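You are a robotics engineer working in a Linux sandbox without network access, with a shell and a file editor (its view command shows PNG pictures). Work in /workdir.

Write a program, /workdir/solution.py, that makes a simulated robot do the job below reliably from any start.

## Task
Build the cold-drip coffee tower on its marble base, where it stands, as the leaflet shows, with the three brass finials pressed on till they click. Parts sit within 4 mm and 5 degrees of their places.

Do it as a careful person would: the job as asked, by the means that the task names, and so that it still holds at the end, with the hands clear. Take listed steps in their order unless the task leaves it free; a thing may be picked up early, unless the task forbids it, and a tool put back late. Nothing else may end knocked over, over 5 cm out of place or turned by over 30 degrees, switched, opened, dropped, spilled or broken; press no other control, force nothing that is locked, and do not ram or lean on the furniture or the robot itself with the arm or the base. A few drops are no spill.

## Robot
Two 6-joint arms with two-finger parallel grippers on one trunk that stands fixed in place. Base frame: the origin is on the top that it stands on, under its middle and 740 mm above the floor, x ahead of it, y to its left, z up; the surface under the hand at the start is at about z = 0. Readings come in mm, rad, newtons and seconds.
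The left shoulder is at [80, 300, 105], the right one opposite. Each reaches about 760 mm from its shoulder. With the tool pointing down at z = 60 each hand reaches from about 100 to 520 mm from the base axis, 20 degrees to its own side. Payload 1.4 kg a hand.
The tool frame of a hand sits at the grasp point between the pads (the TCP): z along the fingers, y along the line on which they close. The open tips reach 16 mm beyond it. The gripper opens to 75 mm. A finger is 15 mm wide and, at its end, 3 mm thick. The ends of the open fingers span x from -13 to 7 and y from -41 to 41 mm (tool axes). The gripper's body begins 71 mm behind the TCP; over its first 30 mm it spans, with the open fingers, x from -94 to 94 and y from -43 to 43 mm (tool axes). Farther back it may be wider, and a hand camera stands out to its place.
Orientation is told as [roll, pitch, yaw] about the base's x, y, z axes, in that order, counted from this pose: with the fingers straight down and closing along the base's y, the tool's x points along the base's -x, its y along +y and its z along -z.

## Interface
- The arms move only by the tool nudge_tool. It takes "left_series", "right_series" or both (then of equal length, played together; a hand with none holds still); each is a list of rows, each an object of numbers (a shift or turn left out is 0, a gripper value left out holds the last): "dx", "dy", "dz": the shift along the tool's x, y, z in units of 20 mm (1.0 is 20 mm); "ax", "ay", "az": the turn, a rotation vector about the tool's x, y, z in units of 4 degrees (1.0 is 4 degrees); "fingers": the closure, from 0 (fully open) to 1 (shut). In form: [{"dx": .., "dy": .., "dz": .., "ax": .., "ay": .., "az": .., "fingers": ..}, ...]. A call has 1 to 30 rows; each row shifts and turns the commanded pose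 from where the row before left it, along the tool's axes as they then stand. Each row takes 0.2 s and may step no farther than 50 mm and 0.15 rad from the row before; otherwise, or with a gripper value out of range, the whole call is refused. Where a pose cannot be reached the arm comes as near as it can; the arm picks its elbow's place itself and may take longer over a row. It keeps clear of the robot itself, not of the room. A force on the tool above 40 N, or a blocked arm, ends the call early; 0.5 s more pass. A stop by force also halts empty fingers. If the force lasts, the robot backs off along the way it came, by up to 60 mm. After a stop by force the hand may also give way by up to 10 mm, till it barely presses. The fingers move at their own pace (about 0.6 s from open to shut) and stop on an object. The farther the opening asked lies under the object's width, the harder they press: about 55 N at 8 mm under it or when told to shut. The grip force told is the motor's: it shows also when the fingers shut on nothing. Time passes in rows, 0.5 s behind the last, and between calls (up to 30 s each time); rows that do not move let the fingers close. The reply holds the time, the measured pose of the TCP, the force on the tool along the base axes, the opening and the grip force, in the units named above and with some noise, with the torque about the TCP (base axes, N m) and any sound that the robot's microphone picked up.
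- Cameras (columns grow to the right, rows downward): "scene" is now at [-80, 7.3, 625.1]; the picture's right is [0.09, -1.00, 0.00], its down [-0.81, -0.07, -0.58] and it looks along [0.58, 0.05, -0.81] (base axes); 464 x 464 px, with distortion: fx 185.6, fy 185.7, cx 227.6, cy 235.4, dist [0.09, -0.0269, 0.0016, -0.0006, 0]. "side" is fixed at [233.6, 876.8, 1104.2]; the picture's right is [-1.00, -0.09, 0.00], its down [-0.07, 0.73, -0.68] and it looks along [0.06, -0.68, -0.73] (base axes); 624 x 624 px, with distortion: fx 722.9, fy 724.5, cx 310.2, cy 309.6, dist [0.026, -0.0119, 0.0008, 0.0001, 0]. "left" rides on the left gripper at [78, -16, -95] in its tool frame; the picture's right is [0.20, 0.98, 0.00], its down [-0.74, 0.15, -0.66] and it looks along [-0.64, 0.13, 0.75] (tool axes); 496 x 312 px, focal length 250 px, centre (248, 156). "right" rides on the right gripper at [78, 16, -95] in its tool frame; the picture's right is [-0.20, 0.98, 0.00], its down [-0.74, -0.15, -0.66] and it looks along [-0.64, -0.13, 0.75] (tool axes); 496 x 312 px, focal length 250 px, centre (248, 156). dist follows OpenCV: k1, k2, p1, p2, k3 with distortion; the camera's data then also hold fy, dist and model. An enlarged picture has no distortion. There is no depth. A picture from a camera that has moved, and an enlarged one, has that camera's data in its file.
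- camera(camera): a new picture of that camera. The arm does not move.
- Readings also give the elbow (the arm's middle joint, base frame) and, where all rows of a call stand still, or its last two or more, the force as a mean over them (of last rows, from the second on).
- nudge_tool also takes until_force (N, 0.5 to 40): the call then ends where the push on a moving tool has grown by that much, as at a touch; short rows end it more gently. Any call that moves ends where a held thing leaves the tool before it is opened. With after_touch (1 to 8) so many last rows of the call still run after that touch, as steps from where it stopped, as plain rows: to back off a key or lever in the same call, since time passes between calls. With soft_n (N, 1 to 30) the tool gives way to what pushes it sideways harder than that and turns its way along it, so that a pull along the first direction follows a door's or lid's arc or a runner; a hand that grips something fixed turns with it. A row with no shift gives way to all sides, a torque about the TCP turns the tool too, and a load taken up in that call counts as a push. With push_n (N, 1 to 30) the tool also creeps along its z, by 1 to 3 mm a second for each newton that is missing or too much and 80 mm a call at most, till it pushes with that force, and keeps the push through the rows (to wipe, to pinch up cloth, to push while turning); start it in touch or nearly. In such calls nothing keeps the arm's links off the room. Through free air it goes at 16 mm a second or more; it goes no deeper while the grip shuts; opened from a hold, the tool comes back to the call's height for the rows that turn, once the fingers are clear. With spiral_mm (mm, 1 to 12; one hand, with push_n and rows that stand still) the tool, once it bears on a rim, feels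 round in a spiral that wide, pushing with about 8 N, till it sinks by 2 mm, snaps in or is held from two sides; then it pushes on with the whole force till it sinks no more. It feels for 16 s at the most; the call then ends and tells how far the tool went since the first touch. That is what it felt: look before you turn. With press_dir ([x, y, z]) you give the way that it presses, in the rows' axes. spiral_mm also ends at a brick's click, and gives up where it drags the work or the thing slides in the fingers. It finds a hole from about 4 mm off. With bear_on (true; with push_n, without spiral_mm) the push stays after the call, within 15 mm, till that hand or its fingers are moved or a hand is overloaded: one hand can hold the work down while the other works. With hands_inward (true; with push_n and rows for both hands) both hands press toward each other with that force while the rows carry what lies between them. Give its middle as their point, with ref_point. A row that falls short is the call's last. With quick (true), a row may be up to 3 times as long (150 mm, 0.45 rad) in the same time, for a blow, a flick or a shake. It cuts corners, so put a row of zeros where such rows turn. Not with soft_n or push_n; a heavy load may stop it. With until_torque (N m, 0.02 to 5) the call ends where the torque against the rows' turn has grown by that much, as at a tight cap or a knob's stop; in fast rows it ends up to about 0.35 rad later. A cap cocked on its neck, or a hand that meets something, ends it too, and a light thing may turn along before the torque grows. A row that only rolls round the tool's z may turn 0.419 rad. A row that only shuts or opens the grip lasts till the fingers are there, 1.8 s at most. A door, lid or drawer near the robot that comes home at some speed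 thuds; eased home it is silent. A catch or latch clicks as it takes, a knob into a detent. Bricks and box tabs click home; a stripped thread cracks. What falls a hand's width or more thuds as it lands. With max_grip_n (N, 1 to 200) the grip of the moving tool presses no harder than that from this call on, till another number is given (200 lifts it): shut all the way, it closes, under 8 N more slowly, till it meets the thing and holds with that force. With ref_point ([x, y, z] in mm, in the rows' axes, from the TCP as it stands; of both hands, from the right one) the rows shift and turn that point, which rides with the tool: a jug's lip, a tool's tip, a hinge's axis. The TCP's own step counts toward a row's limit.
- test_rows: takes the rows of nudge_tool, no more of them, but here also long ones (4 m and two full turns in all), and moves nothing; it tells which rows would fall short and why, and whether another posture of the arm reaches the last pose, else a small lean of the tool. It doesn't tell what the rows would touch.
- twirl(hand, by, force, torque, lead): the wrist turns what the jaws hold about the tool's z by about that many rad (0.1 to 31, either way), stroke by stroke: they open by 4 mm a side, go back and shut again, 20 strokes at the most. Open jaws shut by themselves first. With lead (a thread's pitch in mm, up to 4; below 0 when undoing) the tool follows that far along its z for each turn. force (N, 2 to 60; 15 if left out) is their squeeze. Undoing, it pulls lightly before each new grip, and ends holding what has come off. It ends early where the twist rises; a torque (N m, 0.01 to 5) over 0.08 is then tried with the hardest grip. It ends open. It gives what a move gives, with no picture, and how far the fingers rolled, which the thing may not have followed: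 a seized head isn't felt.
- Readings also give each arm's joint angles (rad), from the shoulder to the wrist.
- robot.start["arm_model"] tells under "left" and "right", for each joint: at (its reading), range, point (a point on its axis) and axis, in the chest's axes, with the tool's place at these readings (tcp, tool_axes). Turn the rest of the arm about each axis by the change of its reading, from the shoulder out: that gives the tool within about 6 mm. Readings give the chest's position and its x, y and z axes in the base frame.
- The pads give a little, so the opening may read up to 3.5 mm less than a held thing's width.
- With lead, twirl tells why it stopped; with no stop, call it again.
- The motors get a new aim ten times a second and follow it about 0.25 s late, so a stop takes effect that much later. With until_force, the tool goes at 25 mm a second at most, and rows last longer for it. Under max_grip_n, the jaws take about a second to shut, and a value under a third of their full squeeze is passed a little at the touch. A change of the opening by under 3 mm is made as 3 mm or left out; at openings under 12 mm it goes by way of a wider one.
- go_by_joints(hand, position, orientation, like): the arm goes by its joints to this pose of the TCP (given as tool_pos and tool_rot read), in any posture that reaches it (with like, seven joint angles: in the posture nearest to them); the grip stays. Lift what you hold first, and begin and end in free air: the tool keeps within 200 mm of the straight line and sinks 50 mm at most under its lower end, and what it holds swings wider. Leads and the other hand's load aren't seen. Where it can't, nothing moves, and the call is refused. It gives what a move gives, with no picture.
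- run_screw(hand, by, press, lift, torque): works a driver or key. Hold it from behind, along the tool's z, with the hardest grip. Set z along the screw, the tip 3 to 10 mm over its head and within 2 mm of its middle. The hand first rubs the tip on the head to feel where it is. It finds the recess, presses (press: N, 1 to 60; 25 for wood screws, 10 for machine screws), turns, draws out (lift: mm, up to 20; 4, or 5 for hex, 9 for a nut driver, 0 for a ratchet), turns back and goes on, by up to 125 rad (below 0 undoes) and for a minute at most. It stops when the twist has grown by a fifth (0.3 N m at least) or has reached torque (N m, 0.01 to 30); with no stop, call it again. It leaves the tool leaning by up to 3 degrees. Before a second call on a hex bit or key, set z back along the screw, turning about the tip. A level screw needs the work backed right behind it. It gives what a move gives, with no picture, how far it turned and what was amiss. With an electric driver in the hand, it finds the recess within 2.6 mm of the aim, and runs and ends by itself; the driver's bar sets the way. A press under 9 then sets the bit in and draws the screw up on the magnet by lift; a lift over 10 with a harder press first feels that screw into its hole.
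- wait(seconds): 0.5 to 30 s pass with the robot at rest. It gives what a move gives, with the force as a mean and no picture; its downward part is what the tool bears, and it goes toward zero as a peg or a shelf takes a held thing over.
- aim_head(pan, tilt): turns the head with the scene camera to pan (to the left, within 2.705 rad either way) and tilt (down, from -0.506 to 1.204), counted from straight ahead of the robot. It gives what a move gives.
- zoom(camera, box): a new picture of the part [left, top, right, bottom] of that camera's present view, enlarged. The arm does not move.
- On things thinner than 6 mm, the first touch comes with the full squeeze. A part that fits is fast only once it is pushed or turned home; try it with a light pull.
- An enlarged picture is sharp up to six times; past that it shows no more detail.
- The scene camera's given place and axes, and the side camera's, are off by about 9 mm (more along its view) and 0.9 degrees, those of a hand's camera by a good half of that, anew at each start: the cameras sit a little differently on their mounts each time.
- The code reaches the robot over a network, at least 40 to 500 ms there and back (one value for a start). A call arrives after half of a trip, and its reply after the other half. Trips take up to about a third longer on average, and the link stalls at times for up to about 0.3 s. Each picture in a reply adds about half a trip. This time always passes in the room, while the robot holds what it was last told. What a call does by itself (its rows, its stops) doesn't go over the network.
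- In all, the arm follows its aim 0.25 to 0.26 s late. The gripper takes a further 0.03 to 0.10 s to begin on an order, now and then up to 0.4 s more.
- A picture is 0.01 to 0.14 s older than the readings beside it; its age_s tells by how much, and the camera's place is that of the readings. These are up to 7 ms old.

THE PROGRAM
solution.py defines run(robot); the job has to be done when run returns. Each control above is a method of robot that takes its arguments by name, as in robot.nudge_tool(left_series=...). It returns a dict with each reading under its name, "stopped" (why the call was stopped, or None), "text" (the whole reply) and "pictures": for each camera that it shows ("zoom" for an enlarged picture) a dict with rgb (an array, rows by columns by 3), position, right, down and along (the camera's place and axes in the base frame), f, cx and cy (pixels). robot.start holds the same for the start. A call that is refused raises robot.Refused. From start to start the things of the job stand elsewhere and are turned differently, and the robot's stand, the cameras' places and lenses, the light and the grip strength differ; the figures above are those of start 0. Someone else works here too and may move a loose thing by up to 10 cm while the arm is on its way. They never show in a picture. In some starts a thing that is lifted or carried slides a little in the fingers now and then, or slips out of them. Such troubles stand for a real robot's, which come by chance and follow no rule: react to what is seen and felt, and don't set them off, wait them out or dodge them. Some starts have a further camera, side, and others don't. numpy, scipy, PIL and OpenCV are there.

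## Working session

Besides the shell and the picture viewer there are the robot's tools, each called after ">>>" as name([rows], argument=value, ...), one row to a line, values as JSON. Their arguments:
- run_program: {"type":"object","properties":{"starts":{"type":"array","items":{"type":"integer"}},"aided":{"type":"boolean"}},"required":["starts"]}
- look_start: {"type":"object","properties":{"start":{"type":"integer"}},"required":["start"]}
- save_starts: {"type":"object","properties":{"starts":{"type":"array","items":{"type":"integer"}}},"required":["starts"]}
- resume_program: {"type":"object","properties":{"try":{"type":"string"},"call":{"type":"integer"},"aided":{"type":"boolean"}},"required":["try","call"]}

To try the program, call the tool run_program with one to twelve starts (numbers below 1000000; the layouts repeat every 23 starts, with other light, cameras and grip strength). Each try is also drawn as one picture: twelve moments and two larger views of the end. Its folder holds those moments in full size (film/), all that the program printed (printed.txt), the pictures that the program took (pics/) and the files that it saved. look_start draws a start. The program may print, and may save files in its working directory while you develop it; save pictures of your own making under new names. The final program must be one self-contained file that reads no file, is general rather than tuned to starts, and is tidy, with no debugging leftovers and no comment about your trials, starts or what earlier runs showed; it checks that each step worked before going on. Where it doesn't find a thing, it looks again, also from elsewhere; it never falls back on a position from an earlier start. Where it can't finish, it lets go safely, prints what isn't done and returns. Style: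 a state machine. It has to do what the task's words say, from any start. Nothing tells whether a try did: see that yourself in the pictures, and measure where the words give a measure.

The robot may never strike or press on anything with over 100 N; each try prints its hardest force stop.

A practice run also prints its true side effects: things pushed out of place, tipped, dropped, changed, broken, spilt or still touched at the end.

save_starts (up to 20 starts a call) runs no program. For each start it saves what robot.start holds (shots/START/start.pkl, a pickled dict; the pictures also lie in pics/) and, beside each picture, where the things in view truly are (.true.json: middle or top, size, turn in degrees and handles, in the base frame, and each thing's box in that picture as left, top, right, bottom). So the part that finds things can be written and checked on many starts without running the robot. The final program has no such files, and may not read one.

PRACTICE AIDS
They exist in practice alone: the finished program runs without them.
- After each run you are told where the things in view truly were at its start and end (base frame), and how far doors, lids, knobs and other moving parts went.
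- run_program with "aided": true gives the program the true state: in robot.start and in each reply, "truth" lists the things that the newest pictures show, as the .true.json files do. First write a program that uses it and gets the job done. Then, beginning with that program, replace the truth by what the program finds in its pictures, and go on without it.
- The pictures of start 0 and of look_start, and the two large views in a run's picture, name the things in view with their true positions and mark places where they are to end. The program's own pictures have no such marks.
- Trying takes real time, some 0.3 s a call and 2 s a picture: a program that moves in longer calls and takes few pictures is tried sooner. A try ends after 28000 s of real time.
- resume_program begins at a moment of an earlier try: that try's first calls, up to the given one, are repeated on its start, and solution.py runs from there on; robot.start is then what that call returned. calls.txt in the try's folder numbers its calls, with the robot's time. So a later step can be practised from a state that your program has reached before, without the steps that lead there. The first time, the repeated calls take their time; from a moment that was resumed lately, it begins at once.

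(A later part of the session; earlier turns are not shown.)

```bash
cd /workdir && cat src/g_paths.py src/gs_search.py src/h_hands.py
```

```text
# --------------------------------------------------------------------------------------------- keeping clear

FAR = 60
WAY_MARGIN = 18
JOINT_LEVERS = np.array([500, 450, 400, 250, 220, 130])
LIFTING = np.array([0, -2.2, 0.6, 0, 0, 0]) / 1000
# Boxes (least and greatest x, y, z) as seen from the mat: table, mat, wall, leaflet and the two bins.
ROOM = np.array([[(-2000, -2000, -500), (2000, 2000, -MAT_TOP)],
                 [(-146, -372, -50), (124, 372, 0)],
                 [(275, -2000, -50), (2000, 2000, 2000)],
                 [(35, -900, -50), (300, -388, 330)],
                 [(-600, -1000, -50), (50, -595, 140)],
                 [(-600, 680, -50), (50, 1100, 140)]], float)
# Boxes in the base frame: where parts may stand until they are found, and the room until the mat is.
PARTS_ANYWHERE = np.array([(200, -2000, -500), (2000, 2000, 155)], float)
ROOM_ANYWHERE = np.array([[(610, -2000, 0), (2000, 2000, 2000)], [(420, -2000, 0), (2000, -300, 330)]], float)
CAMERA_POLE = np.array([[0, 60, 0, 700, -10, 0]], float)
ARM_FOOT = np.array([[0, 42, 0, 120, 0, 0]], float)
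REST = unchain(pose((250, 0, 270), turn(1, -33 * DEG) @ DOWNWARD))


def travel(a, b):
    """Roughly how far the hand moves between two sets of joint angles."""
    return norm((a - b) * JOINT_LEVERS)


def tube_rows(T, tubes):
    """Rows of centre, axis, middle radius, half wall, half height and rounding."""
    inner, outer, bottom, top, x, y = tubes.T
    middle = np.where(inner > 0, (inner + outer) / 2, 0)
    return np.c_[apply(T, np.c_[x, y, (bottom + top) / 2]), np.tile(T[:3, 2], (len(x), 1)),
                 middle, outer - middle, (top - bottom) / 2, 0 * x]


def tube_distances(points, rows):
    offsets = [points[:, k, None] - rows[:, k] for k in range(3)]
    height = sum(offset * rows[:, 3 + k] for k, offset in enumerate(offsets))
    radius = np.sqrt(np.maximum(sum(offset * offset for offset in offsets) - height * height, 0))
    a, b = np.abs(radius - rows[:, 6]) - rows[:, 7], np.abs(height) - rows[:, 8]
    return np.hypot(np.maximum(a, 0), np.maximum(b, 0)) + np.minimum(np.maximum(a, b), 0) - rows[:, 9]


class Obstacles:
    """All that one arm has to keep clear of.

    moved gives things other poses than their own, or None to leave them out; parked has the other arm at its rest;
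    wary counts in the places where things that have not been found may be.
    """

    def __init__(self, world, arm, moved=None, parked=False, wary=True):
        self.arm = arm
        poses = {thing: thing.pose for thing in world.things if thing.holder is not arm} | (moved or {})
        rows = [tube_rows(T, thing.kind.tubes) for thing, T in poses.items() if T is not None]
        other = world.other(arm)
        q, hand = REST if parked else other.q, other.hand_spheres(other.opening)[::2]
        centres, radii = other.link_spheres(q)
        centres, radii = np.vstack([centres, apply(other.tool(q), hand[:, :3])]), np.r_[radii, hand[:, 3] + 10]
        rows += [tube_rows(pose(), CAMERA_POLE), tube_rows(other.foot, ARM_FOOT),
                 np.c_[centres, np.zeros((len(radii), 6)), radii]]
        self.rows = np.vstack(rows).astype(np.float32)
        self.rooms = [(inverse(world.mat.pose), ROOM) if world.mat else (pose(), ROOM_ANYWHERE)]
        self.rooms += [(pose(), box[None]) for box in world.uncharted if wary]

    def distance(self, points):
        """From points (... x n x 3) to the nearest obstacle; exact up to FAR."""
        shape, points = points.shape[:-1], points.reshape(-1, 3)
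        result = np.full(len(points), 2.0 * FAR, np.float32)
        for site, boxes in self.rooms:
            local = apply(site, points).astype(np.float32)
            for low, high in boxes.astype(np.float32):
                if (np.maximum(low - local.max(0), local.min(0) - high) < 2 * FAR).all():
                    beyond = np.maximum(low - local, local - high)
                    result = np.minimum(result, norm(np.maximum(beyond, 0)) + np.minimum(beyond.max(1), 0))
        for start in range(0, len(points), 1000):
            some = points[start:start + 1000].astype(np.float32)
            near = tube_distances(some.mean(0)[None], self.rows)[0] < norm(some - some.mean(0)).max() + FAR
            nearest = tube_distances(some, self.rows[near]).min(1, initial=2 * FAR)
            result[start:start + 1000] = np.minimum(result[start:start + 1000], nearest)
        return result.reshape(shape)

    def clearance(self, q, opening, load=None):
        """The gap that the arm keeps at each row of joint angles; load holds spheres in the tool's frame."""
        return np.minimum(*self.gaps(q, opening, load))

    def gaps(self, q, opening, load=None):
        """The same for the fingers and for all the rest."""
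        spheres = self.arm.hand_spheres(opening)
        spheres = spheres if load is None else np.vstack([spheres, load])
        points = apply(self.arm.tool(q), spheres[:, :3])
        centres, radii = self.arm.link_spheres(q)
        gaps = self.distance(np.concatenate([points, centres], 1)) - np.r_[spheres[:, 3], radii]
        foot = tube_distances(points.reshape(-1, 3), tube_rows(self.arm.foot, ARM_FOOT)).reshape(len(q), -1)
        upper_arm = norm(points[:, ::3, None] - centres[:, None, -6:]).min(2) - radii[-1] - spheres[::3, 3]
        fingers, rest = np.split(gaps, [2 * len(FINGER_SPHERES)], 1)
        return fingers.min(1, initial=FAR), np.c_[rest, foot - spheres[:, 3], upper_arm].min(1, initial=FAR)


def line(a, b):
    """Joint angles from a to b, some 8 mm apart."""
    return np.linspace(a, b, 2 + int(travel(a, b) / 8))


def route(clearance, start, goal):
    """Joint angles of a free way from start to goal, or None.

    The way keeps WAY_MARGIN off all things, less near an end that has less room. It is the shortest one over
    random postures, of which more are drawn for as long as none is free.
    """
    ends = np.array([start, goal])
    room = clearance(ends)

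    def free(q):
        needed = (room - 0.15 * np.abs(room) - 0.5 + 0.12 * travel(q[:, None], ends)).min(1)
        return clearance(q) >= np.minimum(needed, WAY_MARGIN)

    nodes, verdicts = ends, {}
    for _ in range(5):
        costs = travel(nodes[:, None], nodes) + 40
        for (i, j), passable in verdicts.items():
            costs[i, j] = costs[j, i] = costs[i, j] * passable
        for _ in range(120):
            before = dijkstra(costs, indices=1, return_predecessors=True)[1]
            way = [0]
            while way[-1] > 1 or len(way) == 1:
                way.append(before[way[-1]])
            if way[-1] != 1:
                break
            legs = list(zip(way[:-1], way[1:]))
            for i, j in legs:
                if (i, j) not in verdicts:
                    verdicts[i, j] = free(line(nodes[i], nodes[j])).all()
                if not verdicts[i, j]:
                    costs[i, j] = costs[j, i] = 0
                    break
            else:
                return np.vstack([line(nodes[i], nodes[j])[1:] for i, j in legs])
        share, width = CHANCE.choice([0, 0, 0.5, 1, 1], (90, 1)), CHANCE.choice([25, 60, 120], (90, 1))
        drawn = start + share * (goal - start) + width * (CHANCE.standard_normal((90, 6)) / JOINT_LEVERS + LIFTING)
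        drawn = np.clip(drawn, JOINT_LOW + 0.06, JOINT_HIGH - 0.06)
        drawn = drawn[(slack(drawn) > 0.03) & free(drawn)]
        nodes = np.vstack([nodes, drawn[np.argsort(-clearance(drawn), kind='stable')[:30]]]) if len(drawn) else nodes
    return None


def viewpoint(world, arm, target, size, distance, elevation, unlike=(), moved=None):
    """Joint angles from which the arm's camera sees a ball of this size well, and what that view costs; or None.

    The view is to be near the given distance and elevation and from another side than the points in unlike.
    """
    far, high, around, roll = grid(distance * np.array([0.75, 1, 1.3, 1.7]), np.arange(5, 80, 10) * DEG,
                                   np.arange(0, 360, 15) * DEG, np.arange(-90, 91, 30) * DEG)
    R = turn(2, around) @ turn(1, high + math.pi / 2) @ turn(2, roll + math.pi / 2)
    eyes = target - far[:, None] * R[..., 2]
    q = arm.joints(pose(eyes, R @ turn(0, -17 * DEG)) @ inverse(arm.camera.local))
    cost = 1.5 * np.abs(np.log(far / distance)) + 1.2 * np.abs(high - elevation) + travel(q, arm.q) / 1500
    for point in unlike:
        cost += 2 * np.maximum(0.9 - angle_between(eyes - target, point - target), 0)
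    order = [i for i in np.argsort(cost + 1e3 * (slack(q) < 0.06))[:500] if slack(q[i]) >= 0.06]
    if not order:
        return None
    q, eyes, R, cost = q[order], eyes[order], R[order], cost[order]
    room = Obstacles(world, arm).clearance(q, FULL_OPENING)
    cost = cost + np.maximum(40 - room, 0) / 30 + 1e3 * (room < 22)
    aims = target + 0.35 * size * (R[:, None, :, 0] * np.array([-1, -0.5, 0, 0.5, 1])[:, None])
    reach = unit(eyes[:, None] - aims)[:, :, None] * np.arange(0.6 * size + 8, 240, 11)[:, None]
    blocked = Obstacles(world, arm, moved, wary=False).distance(aims[:, :, None] + reach).min(2) < 1
    cost = cost + 2.5 * blocked.mean(1)
    best = np.argmin(cost)
    return (q[best], cost[best]) if cost[best] < 100 else None


# --------------------------------------------------------------------------------------------------- searching

# Mean and spread of log(red / green), log(green / blue) and log(green), taking the mat for a neutral grey.
MATERIALS = {name: np.array(colour, np.float32) for name, colour in {
    'table': [(0.234, 0.295, -0.075), (0.05, 0.06, 0.2)],
    'mat': [(0.01, 0.015, 0.02), (0.03, 0.035, 0.15)],
    'black': [(0, 0, -1.2), (0.09, 0.09, 0.35)],
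    'white': [(0.01, 0, 0.45), (0.03, 0.04, 0.15)],
    'steel': [(0, 0.01, -0.3), (0.03, 0.04, 0.2)],
    'oak': [(0.28, 0.45, -0.5), (0.04, 0.06, 0.16)],
    'cork': [(0.34, 0.42, -0.53), (0.06, 0.09, 0.2)],
    'walnut': [(0.28, 0.21, -0.85), (0.06, 0.08, 0.3)],
    'brass': [(0.25, 0.9, -0.15), (0.09, 0.28, 0.42)],
    'amber': [(0.45, 0.73, -0.45), (0.06, 0.18, 0.14)],
    'blue': [(-0.32, -0.25, -0.33), (0.07, 0.06, 0.18)]}.items()}
BACKGROUND = ('table', 'mat', 'black')
VOXEL = 6
SEARCH_LOW, SEARCH_HIGH = np.array([70, -570, 0]), np.array([700, 570, 170])
LEAN = 14 * DEG


def log_colours(view):
    red, green, blue = np.moveaxis(np.log(cv2.pyrDown(view.picture['rgb']) + np.float32(4)), -1, 0)
    return np.stack([red - green, green - blue, green], -1)


def colour_cast(views):
    """By how much a camera's colours are off, judged by the wooden top that fills much of its views."""
    colours = np.vstack([log_colours(view).reshape(-1, 3) for view in views])
    return np.median(colours[np.abs(colours[:, :2].sum(1) - 0.575) < 0.225], 0) - MATERIALS['table'][0]


def likelihood(colours, material):
    mean, deviation = MATERIALS[material]
    return np.exp(-0.5 * np.sum(np.square((colours - mean) / deviation), -1)) / deviation.prod()


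class Search:
    """Finds things in a set of views: their colour tells where they may be, and their edges decide."""
    LEAST, SURE = 11.5, 19

    def __init__(self, world, views):
        self.world, self.views = world, views
        self.colours = [log_colours(view) - view.arm.colour_cast for view in views]
        self.in_sight = [self.uncovered(view) for view in views]
        self.floors = self.floor_points()
        top = np.maximum(SEARCH_HIGH, (self.floors[:, 2].max() + 60) * UP)
        self.shape = tuple(((top - SEARCH_LOW) // VOXEL).astype(int))

    @staticmethod
    def uncovered(view):
        """Where no arm is in the way, for the pixels of log_colours."""
        rows, columns = grid(np.arange(1.5, view.size[1], 4), np.arange(1.5, view.size[0], 4))
        points = view.eye + 300 * view.rays(np.c_[columns, rows])
        covered = view.own_arm.hides(view.eye, points, own=True) | view.other_arm.hides(view.eye, points, own=False)
        return ~covered.reshape(view.size[::-1] // 4).repeat(2, 0).repeat(2, 1)

    def floor_points(self):
        """Where a thing may rest: on the table, on the mat and on the tops of wide, level things."""
        x, y = grid(*(np.arange(low, high, VOXEL) for low, high in zip(SEARCH_LOW[:2], SEARCH_HIGH)))
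        points = np.c_[x, y, 0 * x]
        if not self.world.mat:
            return points + MAT_TOP * UP
        local = apply(inverse(self.world.mat.pose), points)[:, None, :2]
        on_mat, *others = ((local > ROOM[1:, 0, :2]) & (local < ROOM[1:, 1, :2])).all(2).T
        floors = [(points + MAT_TOP * on_mat[:, None] * UP)[~np.any(others, 0)]]
        for thing in self.world.things:
            for _, outer, _, top, *at in thing.kind.tubes[thing.kind.tubes[:, 1] > 50]:
                centre = apply(thing.pose, np.array([[*at, top]]))[0]
                floors.append(points[norm(points[:, :2] - centre[:2]) < outer] + centre * UP)
        return np.vstack(floors)

    def unexplained(self, view):
        """A weight for the pixels of log_colours that is low on the known things."""
        weight = np.ones(view.size[::-1] // 2, np.float32)
        a = np.arange(16) * math.pi / 8
        for thing in self.world.things:
            for _, outer, bottom, top, x, y in thing.kind.tubes:
                rims = np.vstack([np.c_[x + (outer + 3) * np.cos(a), y + (outer + 3) * np.sin(a), 0 * a + z] for z in (bottom, top)])
                pixels, depth = view.project(apply(thing.pose, rims))
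                if depth.min() > 30:
                    cv2.fillConvexPoly(weight, cv2.convexHull(np.int32(pixels / 2 + 0.5)), 0.06)
        return weight

    def volume(self, material):
        """For each voxel, how much more the views show the material there than round about it."""
        totals = np.zeros(self.shape + (2,), np.float32)
        for view, colours, in_sight in zip(self.views, self.colours, self.in_sight):
            own, weight = likelihood(colours, material), in_sight * self.unexplained(view)
            layers = np.dstack([weight * own / (own + sum(likelihood(colours, other) for other in BACKGROUND) + 2), weight])
            lens = np.c_[view.focal * LEVEL[:, :2] / 2, np.r_[view.centre / 2, 1]] @ view.pose[:3, :3].T
            (x, y, z), corner = VOXEL * lens.T, lens @ (SEARCH_LOW - view.eye)
            found = [cv2.warpPerspective(layers, np.c_[y, x, corner + level * z], self.shape[1::-1],
                                         flags=cv2.INTER_LINEAR | cv2.WARP_INVERSE_MAP) for level in range(self.shape[2])]
            depth = sum(np.float32(k * step[2]) for k, step in zip(np.indices(self.shape, sparse=True), (x, y, z)))
            depth = np.maximum(depth + np.float32(corner[2]), 1e-3)
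            totals += np.stack(found, 2) * np.minimum(np.minimum(depth / 80, 350 / depth), 1)[..., None] ** 2
        shares = totals[..., 0] / (totals[..., 1] + 0.7)
        return shares - 0.8 * cv2.blur(shares, (17, 17))

    def cells(self, points):
        """The flat index into a volume for each of these offsets from its corner."""
        return np.rint(points / VOXEL).astype(int) @ [self.shape[1] * self.shape[2], self.shape[2], 1]

    @staticmethod
    def stances(kind):
        """The poses, over the origin, in which a thing of this kind may rest."""
        if len(kind.spins) > 1:
            return kind.resting(np.zeros(len(kind.spins)), np.array(kind.spins))
        headings = np.arange(24) * 15 * DEG
        pairs = [(LEAN, heading) for heading in headings[::3]]
        for tilt in kind.rests():
            pairs += [(tilt, heading) for heading in (headings if math.sin(tilt) > 0.1 else [0])]
        return kind.resting(*np.transpose(pairs))

    def free(self, kind, T):
        """Whether a thing at this pose would keep out of the known things."""
        spheres = kind.spheres()
        return all((tube_distances(apply(T, spheres[:, :3]), tube_rows(thing.pose, thing.kind.tubes)).min(1)
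                    > 0.2 * spheres[:, 3] - 3).all() for thing in self.world.things)

    def suspects(self, kind, count):
        """Yields for up to count spots, the likeliest first, the poses in which the thing may be there."""
        stances, volume, cells = self.stances(kind), self.volume(kind.coat[0]), self.cells(self.floors - SEARCH_LOW)
        coats = self.cells(apply(stances, kind.coat_points()))
        matches = np.array([volume.take(coat[:, None] + cells, mode='clip').mean(0) for coat in coats])
        favour = np.where(stances[:, 2, 2, None] > 0.999, 1.4, 1)
        for _ in range(8 * count):
            stance, place = np.unravel_index(np.argmax(matches * favour), matches.shape)
            best, distances = matches[stance, place], norm(self.floors - self.floors[place])
            if best < 0.08 or not count:
                return
            near = np.flatnonzero(distances < 10 + kind.height / 5)
            places = near[np.argmax(matches[:, near], 1)]
            shares = matches[np.arange(len(stances)), places] / best
            poses = [shifted(stances[i], self.floors[places[i]]) for i in np.argsort(-shares) if shares[i] > 0.7]
            poses = [T for T in poses if self.free(kind, T)]
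            matches[np.ix_(shares > 0.7, distances < 10 + kind.radius / 2)] = 0
            if poses:
                count -= 1
                self.best = best  #dbg
                yield poses

    def sights(self, kind, T, count):
        """The views that show most of a thing at this pose, each with its test for hidden points."""
        sights = [(view, self.world.hidden_test(view)) for view in self.views]
        sizes = [len(Outline(view, kind, T, hidden, 8)) for view, hidden in sights]
        return [sights[i] for i in np.argsort(sizes)[::-1][:count] if sizes[i] >= max(sizes) / 3 and sizes[i] > 4]

    @staticmethod
    def edge_match(sights, kind, T, shifts, blur):
        """How well the thing's edges lie on those of the views, blurred by so many mm, for each of the shifts."""
        total, count = np.zeros(len(shifts)), 30
        for view, hidden in sights:
            outline = Outline(view, kind, T, hidden, 6)
            maps = view.edge_maps(power_of_two(blur * view.focal / norm(view.eye - T[:3, 3])))
            pixels = outline.pixels + np.tensordot(shifts, outline.drift[..., :3], (1, 2))
            total += view.lookup(maps, direction_layers(outline.normals), pixels).sum(1)
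            count += len(outline)
        return total / count

    def trial(self, kind, poses):
        """Fits the thing at one spot. Returns the score of the best fit and its pose."""
        sights, results = self.sights(kind, poses[0], 4), [(0, None)]
        if len(sights) >= min(2, len(self.views)):
            coarse = np.transpose(grid(np.linspace(-9, 9, 9), np.linspace(-9, 9, 9), [-3, 0, 3, 6]))
            fine = np.transpose(grid(*[np.linspace(-1.5, 1.5, 3)] * 3))
            matches = np.array([self.edge_match(sights, kind, T, coarse, 2.2) for T in poses])
            for i in np.argsort(-matches.max(1))[:5]:
                T = shifted(poses[i], coarse[np.argmax(matches[i])])
                covariance = spread(3, 7 * DEG)
                first = Outline(sights[0][0], kind, T, sights[0][1])
                start = first.search(covariance / 4) if len(sights) == 1 and len(first) else np.zeros(6)
                fit = fit_edges(sights, kind, T, covariance, start)
                if fit and self.free(kind, T := twist(T, fit.step)):
                    results.append((np.mean([self.edge_match([sight], kind, T, fine, 0.3).max() for sight in sights]), T))
        self.results = sorted((round(r[0]) for r in results), reverse=True)  #dbg
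        return max(results, key=lambda result: result[0])

    def find(self, kind, count):
        """Adds up to count things of this kind to the world and returns them."""
        found, doubtful = [], []

        def accept(score, T):
            if len(found) < count and score > self.LEAST and self.free(kind, T):
                found.append(self.world.add(kind, T, spread(3, 4 * DEG), anchor=self.world.base))
                found[-1].sure = score > self.SURE and kind is not FINIAL

        for poses in self.suspects(kind, count + 3):
            score, T = self.trial(kind, poses)
            dbg('   trial', kind.name, self.results, 'colour %.2f' % self.best, T is not None and (along(T, kind.height / 2).round(), T[:3, 2]))  #dbg
            if score > self.SURE:
                accept(score, T)
            else:
                doubtful.append((score, T))
            if len(found) == count:
                break
        for score, T in sorted(doubtful, key=lambda result: -result[0]):
            accept(score, T)
        return found
# ------------------------------------------------------------------------------------------------------ moving

PICTURE_SIZE = np.array([496, 312])
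FOCAL_LENGTH = 250
FRICTION_LAG = np.array([0.14, 0.2, 0.17, 0.2, 0.18, 0.2]) * DEG
MOST_SAG = np.array([1.5, 2, 2, 4, 4, 3]) * DEG


class Setback(Exception):
    """A step did not go as planned; the job goes on from what is then seen."""


class Hands:
    """Moves the arms, works the fingers and takes pictures; all readings go into the world model."""

    def __init__(self, robot, world):
        self.robot, self.world = robot, world
        self.heard, self.settled = '', False
        for arm in world.arms:
            arm.command = arm.q

    def call(self, control, **arguments):
        reply = getattr(self.robot, control)(**arguments)
        self.settled = control == 'wait'
        self.world.read(reply)
        dbg_call(self, control, arguments, reply)  #dbg
        self.heard += str(reply.get('heard', ''))
        return reply

    def play(self, arm, commands, pause=1, **options):
        """Plays one row for each set of commanded joint angles. Tells whether all of them ran."""
        commands = np.vstack([arm.command, commands])
        steps = between(arm.nominal(commands[:-1]), arm.nominal(commands[1:]))
        counts = np.ceil(np.maximum(norm(steps[:, :3]) / 46, norm(steps[:, 3:]) / 0.14) + 1e-9).astype(int)
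        legs = [np.linspace(a, b, count + 1)[1:] for a, b, count in zip(commands, commands[1:], counts)]
        poses = arm.nominal(np.vstack([arm.command] + legs))
        steps = between(pose(), inverse(poses[:-1]) @ poses[1:]) / np.repeat([20, 4 * DEG], 3)
        rows = [dict(zip(('dx', 'dy', 'dz', 'ax', 'ay', 'az'), map(float, step))) for step in steps]
        rows += [{'dx': 0.0}] * pause
        for first in range(0, len(rows), 30):
            reply = self.call('nudge_tool', **{f'{arm.side}_series': rows[first:first + 30]}, **options)
            if reply['stopped'] or any('out of reach' in key for key in reply):
                arm.command = arm.q
                return False
        arm.command = commands[-1]
        return True

    def follow(self, arm, way, push=0, learn=0.5):
        """Plays one row for each set of joint angles, with the command ahead by as much as the soft joints trail.

        They trail by their friction, by the sag under a load, which is learnt from where they come to rest, and
        by what it takes to push down with a force of push.
        """
        onward = way[-1] - np.vstack([arm.q, way])[max(-len(way) - 1, -3)]
        lead = arm.sag + FRICTION_LAG * np.tanh(onward / (0.15 * DEG)) + push * arm.lead_per_newton(way[-1])
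        share = np.minimum(np.arange(1, len(way) + 1) / min(len(way), 4), 1)[:, None]
        commands = way + share * lead + (1 - share) * (arm.command - arm.q)
        done = self.play(arm, np.clip(commands, JOINT_LOW + 0.004, JOINT_HIGH - 0.004))
        arm.sag = np.clip(arm.sag + done * learn * (way[-1] - arm.q), -MOST_SAG, MOST_SAG)
        return done

    def go(self, arm, goal, without=()):
        """Takes the arm, with what it holds, to these joint angles by a free way; faster where there is more room."""
        obstacles = Obstacles(self.world, arm, dict.fromkeys(without))
        load = load_spheres(arm.held.kind, arm.held.local) if arm.held else None

        def clearance(q):
            return obstacles.clearance(q, arm.opening, load)

        way = route(clearance, arm.q, goal)
        if way is None:
            raise Setback(f'the {arm.side} arm has no free way')
        way = np.vstack([arm.q, way])
        poses, pace, chosen = arm.nominal(way), np.clip(clearance(way), 9, 45), [0]
        for i in range(1, len(way) - 1):
            step = between(poses[chosen[-1]], poses[i + 1])
            limit = min(pace[chosen[-1]:i + 2].min(), 12 + 0.5 * travel(way[i], goal), 12 * len(chosen))
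            if norm(step[:3]) + 100 * norm(step[3:]) > limit or norm(step[3:]) > 0.12:
                chosen.append(i)
        if not self.follow(arm, way[chosen[1:] + [-1]]):
            raise Setback(f'the {arm.side} arm was stopped on its way')

    def slide(self, arm, T, pace=8, **options):
        """Moves the tool straight to a true pose, by pace mm a row. Tells whether nothing stopped it."""
        step = between(arm.tool(), T)
        count = max(1, math.ceil(norm(step[:3]) / pace), math.ceil(norm(step[3:]) / 0.05))
        return self.follow(arm, arm.joints(twist(arm.tool(), np.linspace(0, 1, count + 1)[1:, None] * step)), **options)

    def steer(self, arm, T, tolerance, tries=3, pace=8):
        """Slides the tool to a pose, and again for as long as it is off by more than the tolerance."""
        for _ in range(tries):
            error = between(arm.tool(), T)
            dbg('   steer', error[:3].round(1), (error[3:] / DEG).round(1))  #dbg
            if max(norm(error[:2]), abs(error[2]) / 2, norm(error[3:]) / (2 * DEG)) < tolerance:
                break
            if not self.slide(arm, T, pace):
                raise Setback(f'the {arm.side} hand was stopped')

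    def set_fingers(self, arm, opening, **options):
        closure = float(np.clip(1 - opening / FULL_OPENING, 0, 1))
        self.call('nudge_tool', **{f'{arm.side}_series': [{'fingers': closure}]}, **options)

    def picture(self, arm, points=None):
        """A view from the arm's camera: all of it, or enlarged to what frames the points."""
        if not self.settled:
            self.call('wait', seconds=0.5)
        if points is not None:
            local = apply(inverse(arm.camera.pose), points)
            pixels = PICTURE_SIZE / 2 + FOCAL_LENGTH * local[:, :2] / np.maximum(local[:, 2:], 20)
            low, high = np.clip([pixels.min(0), pixels.max(0)], 0, PICTURE_SIZE)
            half = PICTURE_SIZE / 2 * max(((high - low) / PICTURE_SIZE).max(), 0.2)
            if half[0] < 0.45 * PICTURE_SIZE[0]:
                middle = np.clip((low + high) / 2, half, PICTURE_SIZE - half)
                box = np.r_[middle - half, middle + half].clip(0).tolist()
                return View(arm, self.world.other(arm), self.world.readings, self.robot.zoom(camera=arm.side, box=box)['pictures']['zoom'])
        return View(arm, self.world.other(arm), self.world.readings, self.robot.camera(camera=arm.side)['pictures'][arm.side])


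def load_spheres(kind, local):
    spheres = kind.spheres()
    return np.c_[apply(local, spheres[:, :3]), spheres[:, 3]]
```

```bash
cd /workdir && cat src/i_grasps.py src/k_job.py dbg.py exp1.py
```

```text
# ------------------------------------------------------------------------------------------------------ grasps

@dataclass
class Handling:
    """How a kind of part is handled.

    grips are (height on its axis, width there, mm toward the fingertips, mm off its axis), the best one first.
    depth is how far it goes into its seat, squeeze the force of the grip, room the gap at each open finger,
    leeway and fall how far it may be tilted and above its seat when it is let go, and period the spin after which
    it fits again.
    """
    grips: list
    depth: float
    squeeze: float = 200
    room: float = 8
    leeway: float = 0
    fall: float = 0
    period: float = 15 * DEG

    def opening(self, grip):
        return min(grip[1] + 2 * self.room, FULL_OPENING)


POST_HANDLING = Handling([(height, 18.6, 3, 0) for height in (58, 75, 92)], depth=11)
HANDLING = {
    CARAFE: Handling([(80, 52.6, 5, 0)], depth=3, squeeze=30, room=10),
    LONG_POST: POST_HANDLING,
    SHORT_POST: POST_HANDLING,
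    SHELF: Handling([(8, 58, 8, 47), (8, 58, 8, -47)], depth=PIN_LENGTH, room=7, period=120 * DEG),
    CUP: Handling([(70, 56, 0, 0)], depth=STEP, squeeze=30, room=9),
    FILTER: Handling([(43, 14, 9, 0)], depth=55, room=5, fall=6),
    SCREEN: Handling([(21, 30, 9, 0)], depth=5),
    FINIAL: Handling([(17, 22, 8, 0)], depth=11),
    TANK: Handling([(68, 56, 0, 0), (88, 56, 0, 0)], depth=STEP, squeeze=30, room=9),
    LID: Handling([(28, 19, 8, 0)], depth=7, leeway=16 * DEG),
}
SLANT_STEP = 5 * DEG
SLANTS = np.arange(-180 * DEG, 179 * DEG, SLANT_STEP)
SPINS = np.arange(0, 359 * DEG, 15 * DEG)
HOVER = 14
STAND_OFF = 40


@dataclass
class Plan:
    """One arm's way to move a part: grasp is the tool's pose in the part's frame; rest is a stop on the way."""
    cost: float
    arm: Arm = None
    part: Body = None
    grip: tuple = None
    grasp: np.ndarray = None
    rest: np.ndarray = None


def grasp_poses(kind):
    """The tool's poses in a part's frame, by grip, slant and spin, and what each grip and slant costs."""
    grips = np.array(HANDLING[kind].grips, float)
    height, _, pad, offset = grips.T
    centres, tips = pose(np.c_[0 * pad, offset, height]), pose(-pad[:, None] * UP)
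    grasps = centres[:, None] @ pose(R=turn(1, -SLANTS) @ DOWNWARD) @ tips[:, None]
    costs = 0.4 * np.abs(SLANTS - 45 * DEG) + 0.25 * np.arange(len(grips))[:, None] * (offset[:, None] == 0)
    return pose(R=turn(2, SPINS)) @ grasps[:, :, None], costs


def stance_costs(obstacles, tools, opening, rise):
    """What it costs the arm to work at these tool poses and rise mm above them; inf where it can't."""
    arm, shape, tools = obstacles.arm, tools.shape[:-2], tools.reshape(-1, 4, 4)
    costs = np.full(len(tools), np.inf)
    q = arm.joints(tools)
    room = np.minimum(slack(q), slack(arm.joints(shifted(tools, rise * UP))))
    lowest = apply(tools, arm.bulk[:, :3])[..., 2] - arm.bulk[:, 3]
    able = np.flatnonzero((room > 0.025) & (lowest.min(1) > 0))
    if len(able):
        fingers, rest = obstacles.gaps(q[able], opening)
        cost = (0.04 / (room[able] - 0.01) + 1.5 * np.exp(-fingers / 3) + 3 * np.exp(-rest / 10)
                + 0.15 * np.sum(q[able, 4:] ** 2, 1))
        costs[able] = np.where((fingers > 0) & (rest > 2), cost, np.inf)
    return costs.reshape(shape)


def station(world, arm, part, T, wanted=None):
    """The stance costs for all grasps of a part at this pose, or for the wanted grips and slants alone."""
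    handling, (grasps, _) = HANDLING[part.kind], grasp_poses(part.kind)
    costs = np.full(grasps.shape[:3], np.inf)
    wanted = np.ones(grasps.shape[:2], bool) if wanted is None else wanted
    if wanted.any():
        obstacles = Obstacles(world, arm, {part: T}, parked=True)
        rise = min(handling.depth, 35) + HOVER
        costs[wanted] = stance_costs(obstacles, T @ grasps[wanted], handling.opening(handling.grips[0]), rise)
    return costs


def arrival(costs, handling, leeway):
    """What it costs to bring a part in each grasp to a station: it may be spun on the way, and tilted a little."""
    repeat = round(handling.period / SPINS[1])
    costs = np.min([np.roll(costs, k, 2) for k in range(0, len(SPINS), repeat)], 0)
    reach = int(leeway / SLANT_STEP)
    return np.min([np.roll(costs, k, 1) + 0.5 * abs(k) for k in range(-reach, reach + 1)], 0)


def best_plan(arm, part, costs, rest=None):
    grasps, preference = grasp_poses(part.kind)
    costs = costs + preference[..., None]
    index = np.unravel_index(np.argmin(costs), costs.shape)
    return Plan(costs[index], arm, part, HANDLING[part.kind].grips[index[0]], grasps[index], rest)


def plan_move(world, parts, seat):
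    """The cheapest way to bring one of these parts, all of one kind, straight to the seat."""
    handling, plans = HANDLING[parts[0].kind], []
    for arm in world.arms:
        there = arrival(station(world, arm, parts[0], shifted(seat, handling.fall * UP)), handling, handling.leeway)
        for part in parts:
            plans.append(best_plan(arm, part, there + station(world, arm, part, part.pose, np.isfinite(there).any(2))))
    return min(plans, key=lambda plan: plan.cost)


def plan_placing(world, arm, seat, leeway):
    """The pose, seen from the seat, in which the arm can best set down what it holds; None if there is none."""
    part, handling = arm.held, HANDLING[arm.held.kind]
    reach = int(leeway / (2 * DEG))
    spins, tilts = grid(np.arange(0, 359 * DEG, handling.period), np.arange(-reach, reach + 1) * 2 * DEG)
    tilted = rotation(tilts[:, None] * unit(part.local[1, :3] * [1, 1, 0]))
    fits = pose(0.8 * part.kind.radius * np.abs(np.sin(tilts))[:, None] * UP, turn(2, spins) @ tilted)
    obstacles = Obstacles(world, arm, parked=True)
    tools = seat @ shifted(fits, handling.fall * UP) @ inverse(part.local)
    costs = stance_costs(obstacles, tools, arm.opening + handling.room, handling.depth - handling.fall + HOVER / 2)
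    costs += 0.15 * np.abs(tilts) / DEG
    return fits[np.argmin(costs)] if np.isfinite(costs.min()) else None


def stand_off(world, arm, tool, opening):
    """A pose of the tool from which the open hand comes to this pose, or to which it leaves, on a free straight line."""
    angles = np.arange(-60, 61, 15) * DEG
    ways = np.outer(np.sin(angles), tool[:3, 0]) - np.outer(np.cos(angles), tool[:3, 2])
    lengths = np.array([0.15, 0.3, 0.5, 0.75, 1]) * STAND_OFF
    poses = shifted(tool, ways[:, None] * lengths[:, None])
    q = arm.joints(poses.reshape(-1, 4, 4))
    fingers, rest = (gaps.reshape(len(ways), -1) for gaps in Obstacles(world, arm).gaps(q, opening))
    costs = (np.sum(np.exp(-fingers / 3) + 2 * np.exp(-rest / 8), 1) + 0.1 * np.abs(angles)
             + 100 * np.maximum(0.04 - slack(q), 0).reshape(len(ways), -1).max(1))
    return poses[np.argmin(costs), -1]


# --------------------------------------------------------------------------------------------------------- job

@dataclass(eq=False)
class Step:
    """A step of the leaflet: a part of this kind goes to this point of the parts that the carrying steps placed."""
    name: str
    kind: Kind
    carriers: list
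    point: tuple
    part: Body = None
    setbacks: int = 0


def leaflet(base):
    base = Step('base', BASE, [], (), base)
    carafe = Step('carafe', CARAFE, [base], (0, 0, BASE_TOP))
    long_posts = [Step(f'long post {i + 1}', LONG_POST, [base], (*pin, BASE_TOP)) for i, pin in enumerate(PINS)]
    lower = Step('lower shelf', SHELF, long_posts, (0, 0, LONG_POST.height - PIN_LENGTH))
    cup = Step('brew cup', CUP, [lower], (0, 0, SHELF_TOP - STEP))
    disc = Step('filter disc', FILTER, [cup], (0, 0, STEP + 3))
    screen = Step('drip screen', SCREEN, [cup], (0, 0, CUP.height - HANDLING[SCREEN].depth))
    short_posts = [Step(f'short post {i + 1}', SHORT_POST, [below], (0, 0, LONG_POST.height - PIN_LENGTH + SHELF_TOP))
                   for i, below in enumerate(long_posts)]
    upper = Step('upper shelf', SHELF, short_posts, (0, 0, SHORT_POST.height - PIN_LENGTH))
    finials = [Step(f'finial {i + 1}', FINIAL, [below], (0, 0, SHORT_POST.height - PIN_LENGTH + SHELF_TOP))
               for i, below in enumerate(short_posts)]
    tank = Step('water tank', TANK, [upper], (0, 0, SHELF_TOP - STEP))
    lid = Step('lid', LID, [tank], (0, 0, TANK.height - HANDLING[LID].depth))
    return [carafe, long_posts[0], long_posts[2], long_posts[1], lower, cup, disc, screen, *short_posts, upper,
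            *finials, tank, lid]


class State(Enum):
    SURVEY = auto()
    CHOOSE = auto()
    REACH = auto()
    GRASP = auto()
    CARRY = auto()
    SEAT = auto()
    RELEASE = auto()
    CHECK = auto()
    END = auto()


class Job:
    def __init__(self, robot):
        self.world = World(robot.start)
        self.hands = Hands(robot, self.world)
        self.steps = self.step = self.plan = self.fit = self.empty_sag = None

    def run(self, state=State.SURVEY):
        while state is not State.END:
            dbg_state(self, state)  #dbg
            try:
                state = getattr(self, state.name.lower())()
            except Setback as setback:
                print(setback)
                state = State.END

    def survey(self):
        dbg_survey(self)  #dbg
        self.steps = leaflet(self.world.base)
        return State.CHOOSE

    def seat_pose(self):
        points = np.array([apply(carrier.part.pose, np.array([self.step.point], float))[0] for carrier in self.step.carriers])
        centre, R = points.mean(0), self.world.base.pose[:3, :3]
        if len(points) > 1:
            spokes = (points - centre) @ R
            R = R @ turn(2, np.angle(np.vdot(np.array(PINS) @ [1, 1j], spokes @ [1, 1j, 0])))
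        return pose(centre, R)

    def surroundings(self):
        """The placed parts that show where the seat is."""
        steps, found = list(self.step.carriers), []
        while steps:
            step = steps.pop(0)
            steps += step.carriers
            if step.part not in found and along(step.part.pose, step.kind.height)[2] > self.seat_pose()[2, 3] - 125:
                found.append(step.part)
        return found + [step.part for step in self.steps if step.kind is SHELF and step.part and step.part not in found]

    def park(self, arm):
        if travel(arm.q, REST) > 30:
            self.hands.go(arm, REST)

    def look(self, arm, things, points=None):
        view = self.hands.picture(arm, points)
        supports = self.world.observe(view, things)
        dbg_view(self, view, things, supports)  #dbg
        return supports

    def choose(self):
        self.step = next((step for step in self.steps if not step.part), None)
        if self.step is None:
            return State.END
        placed = [step.part for step in self.steps]
        parts = [thing for thing in self.world.things if thing.kind is self.step.kind and thing not in placed]
        if not parts:  #dbg
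            self.steps.remove(self.step)  #dbg
            return State.CHOOSE  #dbg
        self.plan = plan_move(self.world, parts, self.seat_pose())
        dbg(self.step.name, self.plan.arm.side, 'cost', round(self.plan.cost, 1), 'slant', round(math.atan2(-self.plan.grasp[2, 0], -self.plan.grasp[2, 2]) / DEG), self.plan.grip)  #dbg
        if not np.isfinite(self.plan.cost):
            raise Setback(f'no grasp serves for the {self.step.name}')
        return State.REACH

    def reach(self):
        world, arm, part = self.world, self.plan.arm, self.plan.part
        opening = HANDLING[part.kind].opening(self.plan.grip)
        self.park(world.other(arm))
        self.hands.set_fingers(arm, opening)
        self.hands.go(arm, arm.joints(stand_off(world, arm, part.pose @ self.plan.grasp, opening)))
        world.loosen(part, spread(2, 1 * DEG, 0.5))
        near = [thing for thing in world.things if norm(thing.middle - part.middle) < 110 + thing.kind.radius]
        self.look(arm, near)
        return State.GRASP

    def grasp(self):
        world, arm, part = self.world, self.plan.arm, self.plan.part
        handling, width = HANDLING[part.kind], self.plan.grip[1]
        tool = part.pose @ self.plan.grasp
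        start = stand_off(world, arm, tool, arm.opening)
        self.hands.steer(arm, start, 3, 2)
        self.hands.steer(arm, twist(start, 0.6 * between(start, tool)), 1, 1)
        self.look(arm, [part])
        self.hands.steer(arm, part.pose @ self.plan.grasp, 1, 3, 6)
        self.empty_sag = arm.sag
        self.hands.set_fingers(arm, 0, max_grip_n=handling.squeeze)
        dbg('   gap', arm.opening, 'for', width)  #dbg
        local = inverse(arm.tool()) @ part.pose
        local = shifted(local, [0, -apply(local, (self.plan.grasp @ pose())[None, :3, 3])[0, 1], 0])
        world.put(part, local, spread(1.5, 2 * DEG), holder=arm)
        arm.held = part
        self.hands.steer(arm, shifted(arm.tool(), (min(handling.depth, 35) + HOVER) * UP), 2.5, 3, 6)
        self.look(arm, [part])
        dbg('   in hand', dbg_twist(inverse(self.plan.grasp), part.local), 'gap', arm.opening)  #dbg
        return State.CARRY

    def target(self, height):
        """The tool's pose that has the part so high over its seat."""
        return self.seat_pose() @ shifted(self.fit, height * UP) @ inverse(self.plan.part.local)

    def offset(self):
        return between(self.seat_pose() @ self.fit, self.plan.part.pose)

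    def watch(self, own=True):
        world, arm, part = self.world, self.plan.arm, self.plan.part
        things = self.surroundings() + [part]
        if own:
            self.look(arm, things)
        if True:
            points = np.vstack([apply(T, part.kind.spheres()[:, :3]) for T in (part.pose, self.seat_pose())])
            self.look(world.other(arm), things, np.vstack([points + shift for shift in np.r_[LEVEL, -LEVEL] * 35]))
        dbg('   offset', dbg_twist(self.seat_pose() @ self.fit, part.pose), 'F', arm.force)  #dbg

    def carry(self):
        world, arm, part = self.world, self.plan.arm, self.plan.part
        handling, observer = HANDLING[part.kind], world.other(arm)
        self.fit = plan_placing(world, arm, self.seat_pose(), handling.leeway)
        if self.fit is None:
            raise Setback(f'the {self.step.name} cannot be set down as it is held')
        self.hands.go(arm, arm.joints(self.target(handling.depth + HOVER)))
        world.loosen(part, spread(1, 1.5 * DEG))
        self.look(arm, self.surroundings() + [part])
        spot = along(self.seat_pose(), handling.depth + HOVER)
        found = viewpoint(world, observer, spot, max(2 * part.kind.radius, 40), 200, 35 * DEG, [arm.camera.pose[:3, 3]], {part: None})
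        if found:
            self.hands.set_fingers(observer, FULL_OPENING)
            self.hands.go(observer, found[0])
        dbg_zoom(self, observer, part)  #dbg
        self.watch(own=False)
        return State.SEAT

    def seat(self):
        world, arm, part = self.world, self.plan.arm, self.plan.part
        handling = HANDLING[part.kind]
        self.hands.steer(arm, self.target(handling.depth + 6), 1, 2)
        self.watch()
        self.hands.steer(arm, self.target(handling.depth + 3), 0.6, 4)
        free_sag, stalls = arm.sag, 0
        for _ in range(20):
            height = self.offset()[2]
            if height < handling.fall + 0.8 or stalls > 6 or stalls > 1 and height < handling.fall + 2.5:
                break
            aim = max(height - (5 if height > handling.depth - 4 or stalls else 12), handling.fall or -3)
            self.hands.slide(arm, self.target(aim), 3, learn=0)
            stalls = stalls + 1 if height - self.offset()[2] < 1.5 else 0
            dbg('   down to %.1f' % aim, 'reads', dbg_twist(self.seat_pose() @ self.fit, part.pose), 'F', arm.force, 'stalls', stalls)  #dbg
            if stalls and stalls % 2 == 0:
                world.strain(arm)
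                self.watch()
            aside = arm.joints(self.target(self.offset()[2])) - arm.q
            arm.sag = arm.sag + aside if stalls else (arm.sag + free_sag) / 2 + 0.4 * aside
        if self.offset()[2] > max(handling.depth / 2, 3):
            raise Setback(f'the {self.step.name} does not go into its place')
        if part.kind is FINIAL:
            for force in (3, 6, 9, 12):
                self.hands.slide(arm, self.target(self.offset()[2]), push=force, learn=0)
                dbg('   press', force, 'reads', dbg_twist(self.seat_pose() @ self.fit, part.pose), 'F', arm.force)  #dbg
            self.hands.slide(arm, self.target(self.offset()[2]), learn=0)
        return State.RELEASE

    def release(self):
        world, arm, part = self.world, self.plan.arm, self.plan.part
        handling = HANDLING[part.kind]
        arm.sag = self.empty_sag
        self.hands.slide(arm, self.target(self.offset()[2] - 1), learn=0)
        self.hands.set_fingers(arm, handling.opening(self.plan.grip))
        arm.held = None
        world.put(part, self.seat_pose() @ pose(R=self.fit[:3, :3] @ alignment(UP, self.fit[2, :3])),
                  spread(1.5, 1.5 * DEG, 3, 0.5 * DEG), anchor=self.step.carriers[0].part)
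        world.strain(arm)
        if not self.hands.slide(arm, stand_off(world, arm, arm.tool(), arm.opening), 6):
            raise Setback('the hand was stopped as it left')
        return State.CHECK

    def check(self):
        self.watch()
        self.step.part = self.plan.part
        return State.CHOOSE


def run(robot):
    job = Job(robot)
    job.run()


# ---- development hooks
import pickle, time, os, traceback
np.set_printoptions(suppress=True, linewidth=200, precision=2)
DBG = {'calls': 0, 'views': 0, 'truth': [], 'log': open('log.txt', 'w')}
def dbg(*a):
    print(*a, file=DBG['log'], flush=True)
def dbg_twist(A, B):
    d = between(A, B); return '%s %s' % (d[:3].round(1), (d[3:] / DEG).round(1))
def dbg_call(hands, control, arguments, reply):
    DBG['calls'] += 1
    known = ('time', 'left_', 'right_', 'left joints allow', 'right joints allow', 'chest', 'head pan', 'stopped', 'text', 'pictures', 'truth')
    odd = {k: v for k, v in reply.items() if not k.startswith(known)}
    if reply['stopped'] or odd or 'push_n' in arguments:
        dbg('   !!', reply['stopped'], odd, [l for l in reply['text'].split('\n') if not l.startswith(known)][:6])
def dbg_state(job, state):
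    dbg('[%s] t=%.0f cpu=%.0f call=%d' % (state.name, job.hands.readings['time'], time.process_time(), DBG['calls']))
    if state is State.CHOOSE or state is State.SEAT:
        robot, job.hands.robot = job.hands.robot, None
        readings, job.hands.readings = job.hands.readings, {k: v for k, v in job.hands.readings.items() if k != 'pictures'}
        with open('state_%d.pkl' % DBG['calls'], 'wb') as f: DbgPickler(f).dump((job, state.name))
        job.hands.robot, job.hands.readings = robot, readings
class DbgPickler(pickle.Pickler):
    def persistent_id(self, o):
        for k, v in globals().items():
            if v is o and (isinstance(o, (Kind, type))): return k
        return None
class DbgUnpickler(pickle.Unpickler):
    def persistent_load(self, k): return globals()[k]
def dbg_draw(world, view, things, scale=1.5):
    im = cv2.resize((255 * (view.picture['rgb'][:, :, ::-1] / 255) ** 0.7).astype(np.uint8), None, fx=scale, fy=scale, interpolation=cv2.INTER_CUBIC)
    for t in things:
        o = Outline(view, t.kind, t.pose, world.hidden_test(view, t), 7)
        for p in (o.pixels + 0.5) * scale - 0.5: cv2.circle(im, (int(p[0] * 16), int(p[1] * 16)), 10, (0, 255, 0), -1, cv2.LINE_AA, 4)
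    return im[::-1, ::-1]
def dbg_view(job, view, things, supports):
    DBG['views'] += 1; DBG['calls'] += 1
    cv2.imwrite('v%03d.jpg' % DBG['views'], dbg_draw(job.world, view, things))
    with open('v%03d.pkl' % DBG['views'], 'wb') as f:
        pickle.dump(dict(side=view.arm.side, pose=view.pose, pic={k: v for k, v in view.picture.items() if k != 'rgb'}, png=cv2.imencode('.png', view.picture['rgb'])[1],
                         things=[(t.kind.name, t.pose, t.holder is not None, t in things) for t in job.world.things],
                         arms=[(a.q, a.errors.copy(), a.opening) for a in job.world.arms]), f)
    dbg('   v%03d' % DBG['views'], view.arm.side[0], ' '.join('%s:%.2f' % (t.kind.name.split()[0], s) for t, s in supports.items()))
def dbg_zoom(job, observer, part):
    if part.kind in (LONG_POST, SHORT_POST): return
    points = apply(part.pose, part.kind.spheres()[:, :3])
    for arm in (observer, part.holder):
        view = job.hands.picture(arm, np.vstack([points + s for s in np.r_[LEVEL, -LEVEL] * 14]))
        dbg_view(job, view, [part], {})
NAMES = {'long post': LONG_POST, 'short post': SHORT_POST, 'round shelf': SHELF, 'carafe': CARAFE, 'brew cup': CUP, 'water tank': TANK, 'filter disc': FILTER, 'drip screen': SCREEN, 'tank lid': LID, 'brass finial': FINIAL}
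def dbg_survey(job):
    w, h = job.world, job.hands
    truth = list(h.robot.start['truth']); truth = truth if isinstance(truth[0], dict) else h.robot.start['truth']['things']
    O = np.array(min([t for t in truth if t['name'] == 'short post'], key=lambda t: t['centre'][0])['centre'][:2]) + [52, 142]
    for a in w.arms:
        h.set_fingers(a, 30); h.slide(a, a.foot @ pose((325, 0, 235), turn(1, -33 * DEG) @ DOWNWARD), pace=14); h.set_fingers(a, 75)
    views = []
    for a in w.arms:
        sg = 1 if a.side == 'left' else -1; eyes = {}
        for spot, d, el in [((420, 20 * sg), 330, 55), ((420, 20 * sg), 330, 55), ((230, 120 * sg), 330, 55), ((450, 250 * sg), 300, 45)]:
            r = viewpoint(w, a, np.r_[spot, 20.], 100, d, el * DEG, eyes.get(spot, []))
            h.go(a, r[0]); eyes.setdefault(spot, []).append(a.camera.pose[:3, 3])
            if not h.settled: h.call('wait', seconds=0.5)
            reply = h.robot.camera(camera=a.side); DBG['calls'] += 1
            views.append(View(a, h.readings, reply['pictures'][a.side]))
            for t in reply.get('truth', []):
                truth = [u for u in truth if u['name'] != t['name'] or norm(np.array(u['centre']) - t['centre']) > 20] + [t]
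        h.go(a, REST)
    for v in views[:2] + views[4:6]: w.read(v.readings); w.measure_fingers(v)
    w.base = base = w.add(Kind('disc', BASE.shape[:2], BASE.tubes[:1]), pose((O[0] + 70, O[1], 8)), spread(10, 0.05 * DEG, 0.5, 1 * DEG))
    for v in views: w.read(v.readings); w.measure(v, base); v.maps = {}
    base.kind = BASE; w.mat = w.add(MAT, base.pose, spread(2, 0.01 * DEG, 0.1, 0.2 * DEG), anchor=base)
    for t in truth:
        if t['name'] not in NAMES: continue
        K = NAMES[t['name']]
        R = turn(2, t['yaw'] * DEG + np.pi) @ turn(1, t['tilt'] * DEG) if K is not SHELF else turn(2, (t['yaw'] + 90) * DEG)
        w.add(K, base.pose @ pose(np.array(t['centre']) - [O[0] + 70, O[1], 8], R) @ pose((0, 0, -K.height / 2)), spread(1, (0.3 if t['tilt'] == 0 else 3) * DEG, 0.5, 1 * DEG), anchor=base)
    for a in w.arms: w.covariance[a.slots, a.slots] += (0.2 * a.ERROR_SIZES) ** 2
    for v in views:
        w.read(v.readings); s = w.observe(v, w.things); dbg_view(job, v, w.things, s); DBG['calls'] -= 1; v.maps = {}
    w.read(h.readings); w.surveyed = True
    dbg('things', len(w.things))
def run(robot):
    try:
        if RESUME:
            with open(RESUME, 'rb') as f: job, state = DbgUnpickler(f).load()
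            job.hands.robot = robot; DBG['calls'] = int(RESUME.split('_')[-1][:-4])
            job.run(State[state])
        else:
            Job(robot).run()
    except Exception:
        dbg(traceback.format_exc()); print(traceback.format_exc()[-400:])

def exp_truth(job, arm):
    r = job.hands.robot.camera(camera=arm.side); DBG['calls'] += 1
    t = r.get('truth', [])
    t = t if isinstance(t, list) else t['things']
    dbg('   truth', [(u['name'][:12], u['centre'], u['tilt']) for u in t if u['centre'][2] > 250 or 'base' in u['name']])
def exp_release(self):
    world, arm, part = self.world, self.plan.arm, self.plan.part
    exp_truth(self, world.other(arm))
    dbg('q', arm.q, 'lead/N', arm.lead_per_newton(arm.q))
    for force in (12, 14, 17, 20, 24, 28, 32):
        q = arm.joints(self.target(self.offset()[2])); rest = q + arm.sag; lead = arm.lead_per_newton(q)
        cmds = rest + np.array([3, 6, 9, 9, force, force])[:, None] * lead
        t0 = self.hands.readings['time']
        ok = self.hands.play(arm, cmds, pause=0)
        dbg('   pulse', force, ok, 'reads', dbg_twist(self.seat_pose() @ self.fit, part.pose), 'F', arm.force, 'dt', self.hands.readings['time'] - t0, slack(cmds[-1]))
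        dbg(self.hands.readings['text'][-300:] if not ok else '')
        self.hands.play(arm, rest[None])
        dbg('   eased', dbg_twist(self.seat_pose() @ self.fit, part.pose), 'F', arm.force)
        exp_truth(self, world.other(arm))
    return State.END
Job.release = exp_release
```

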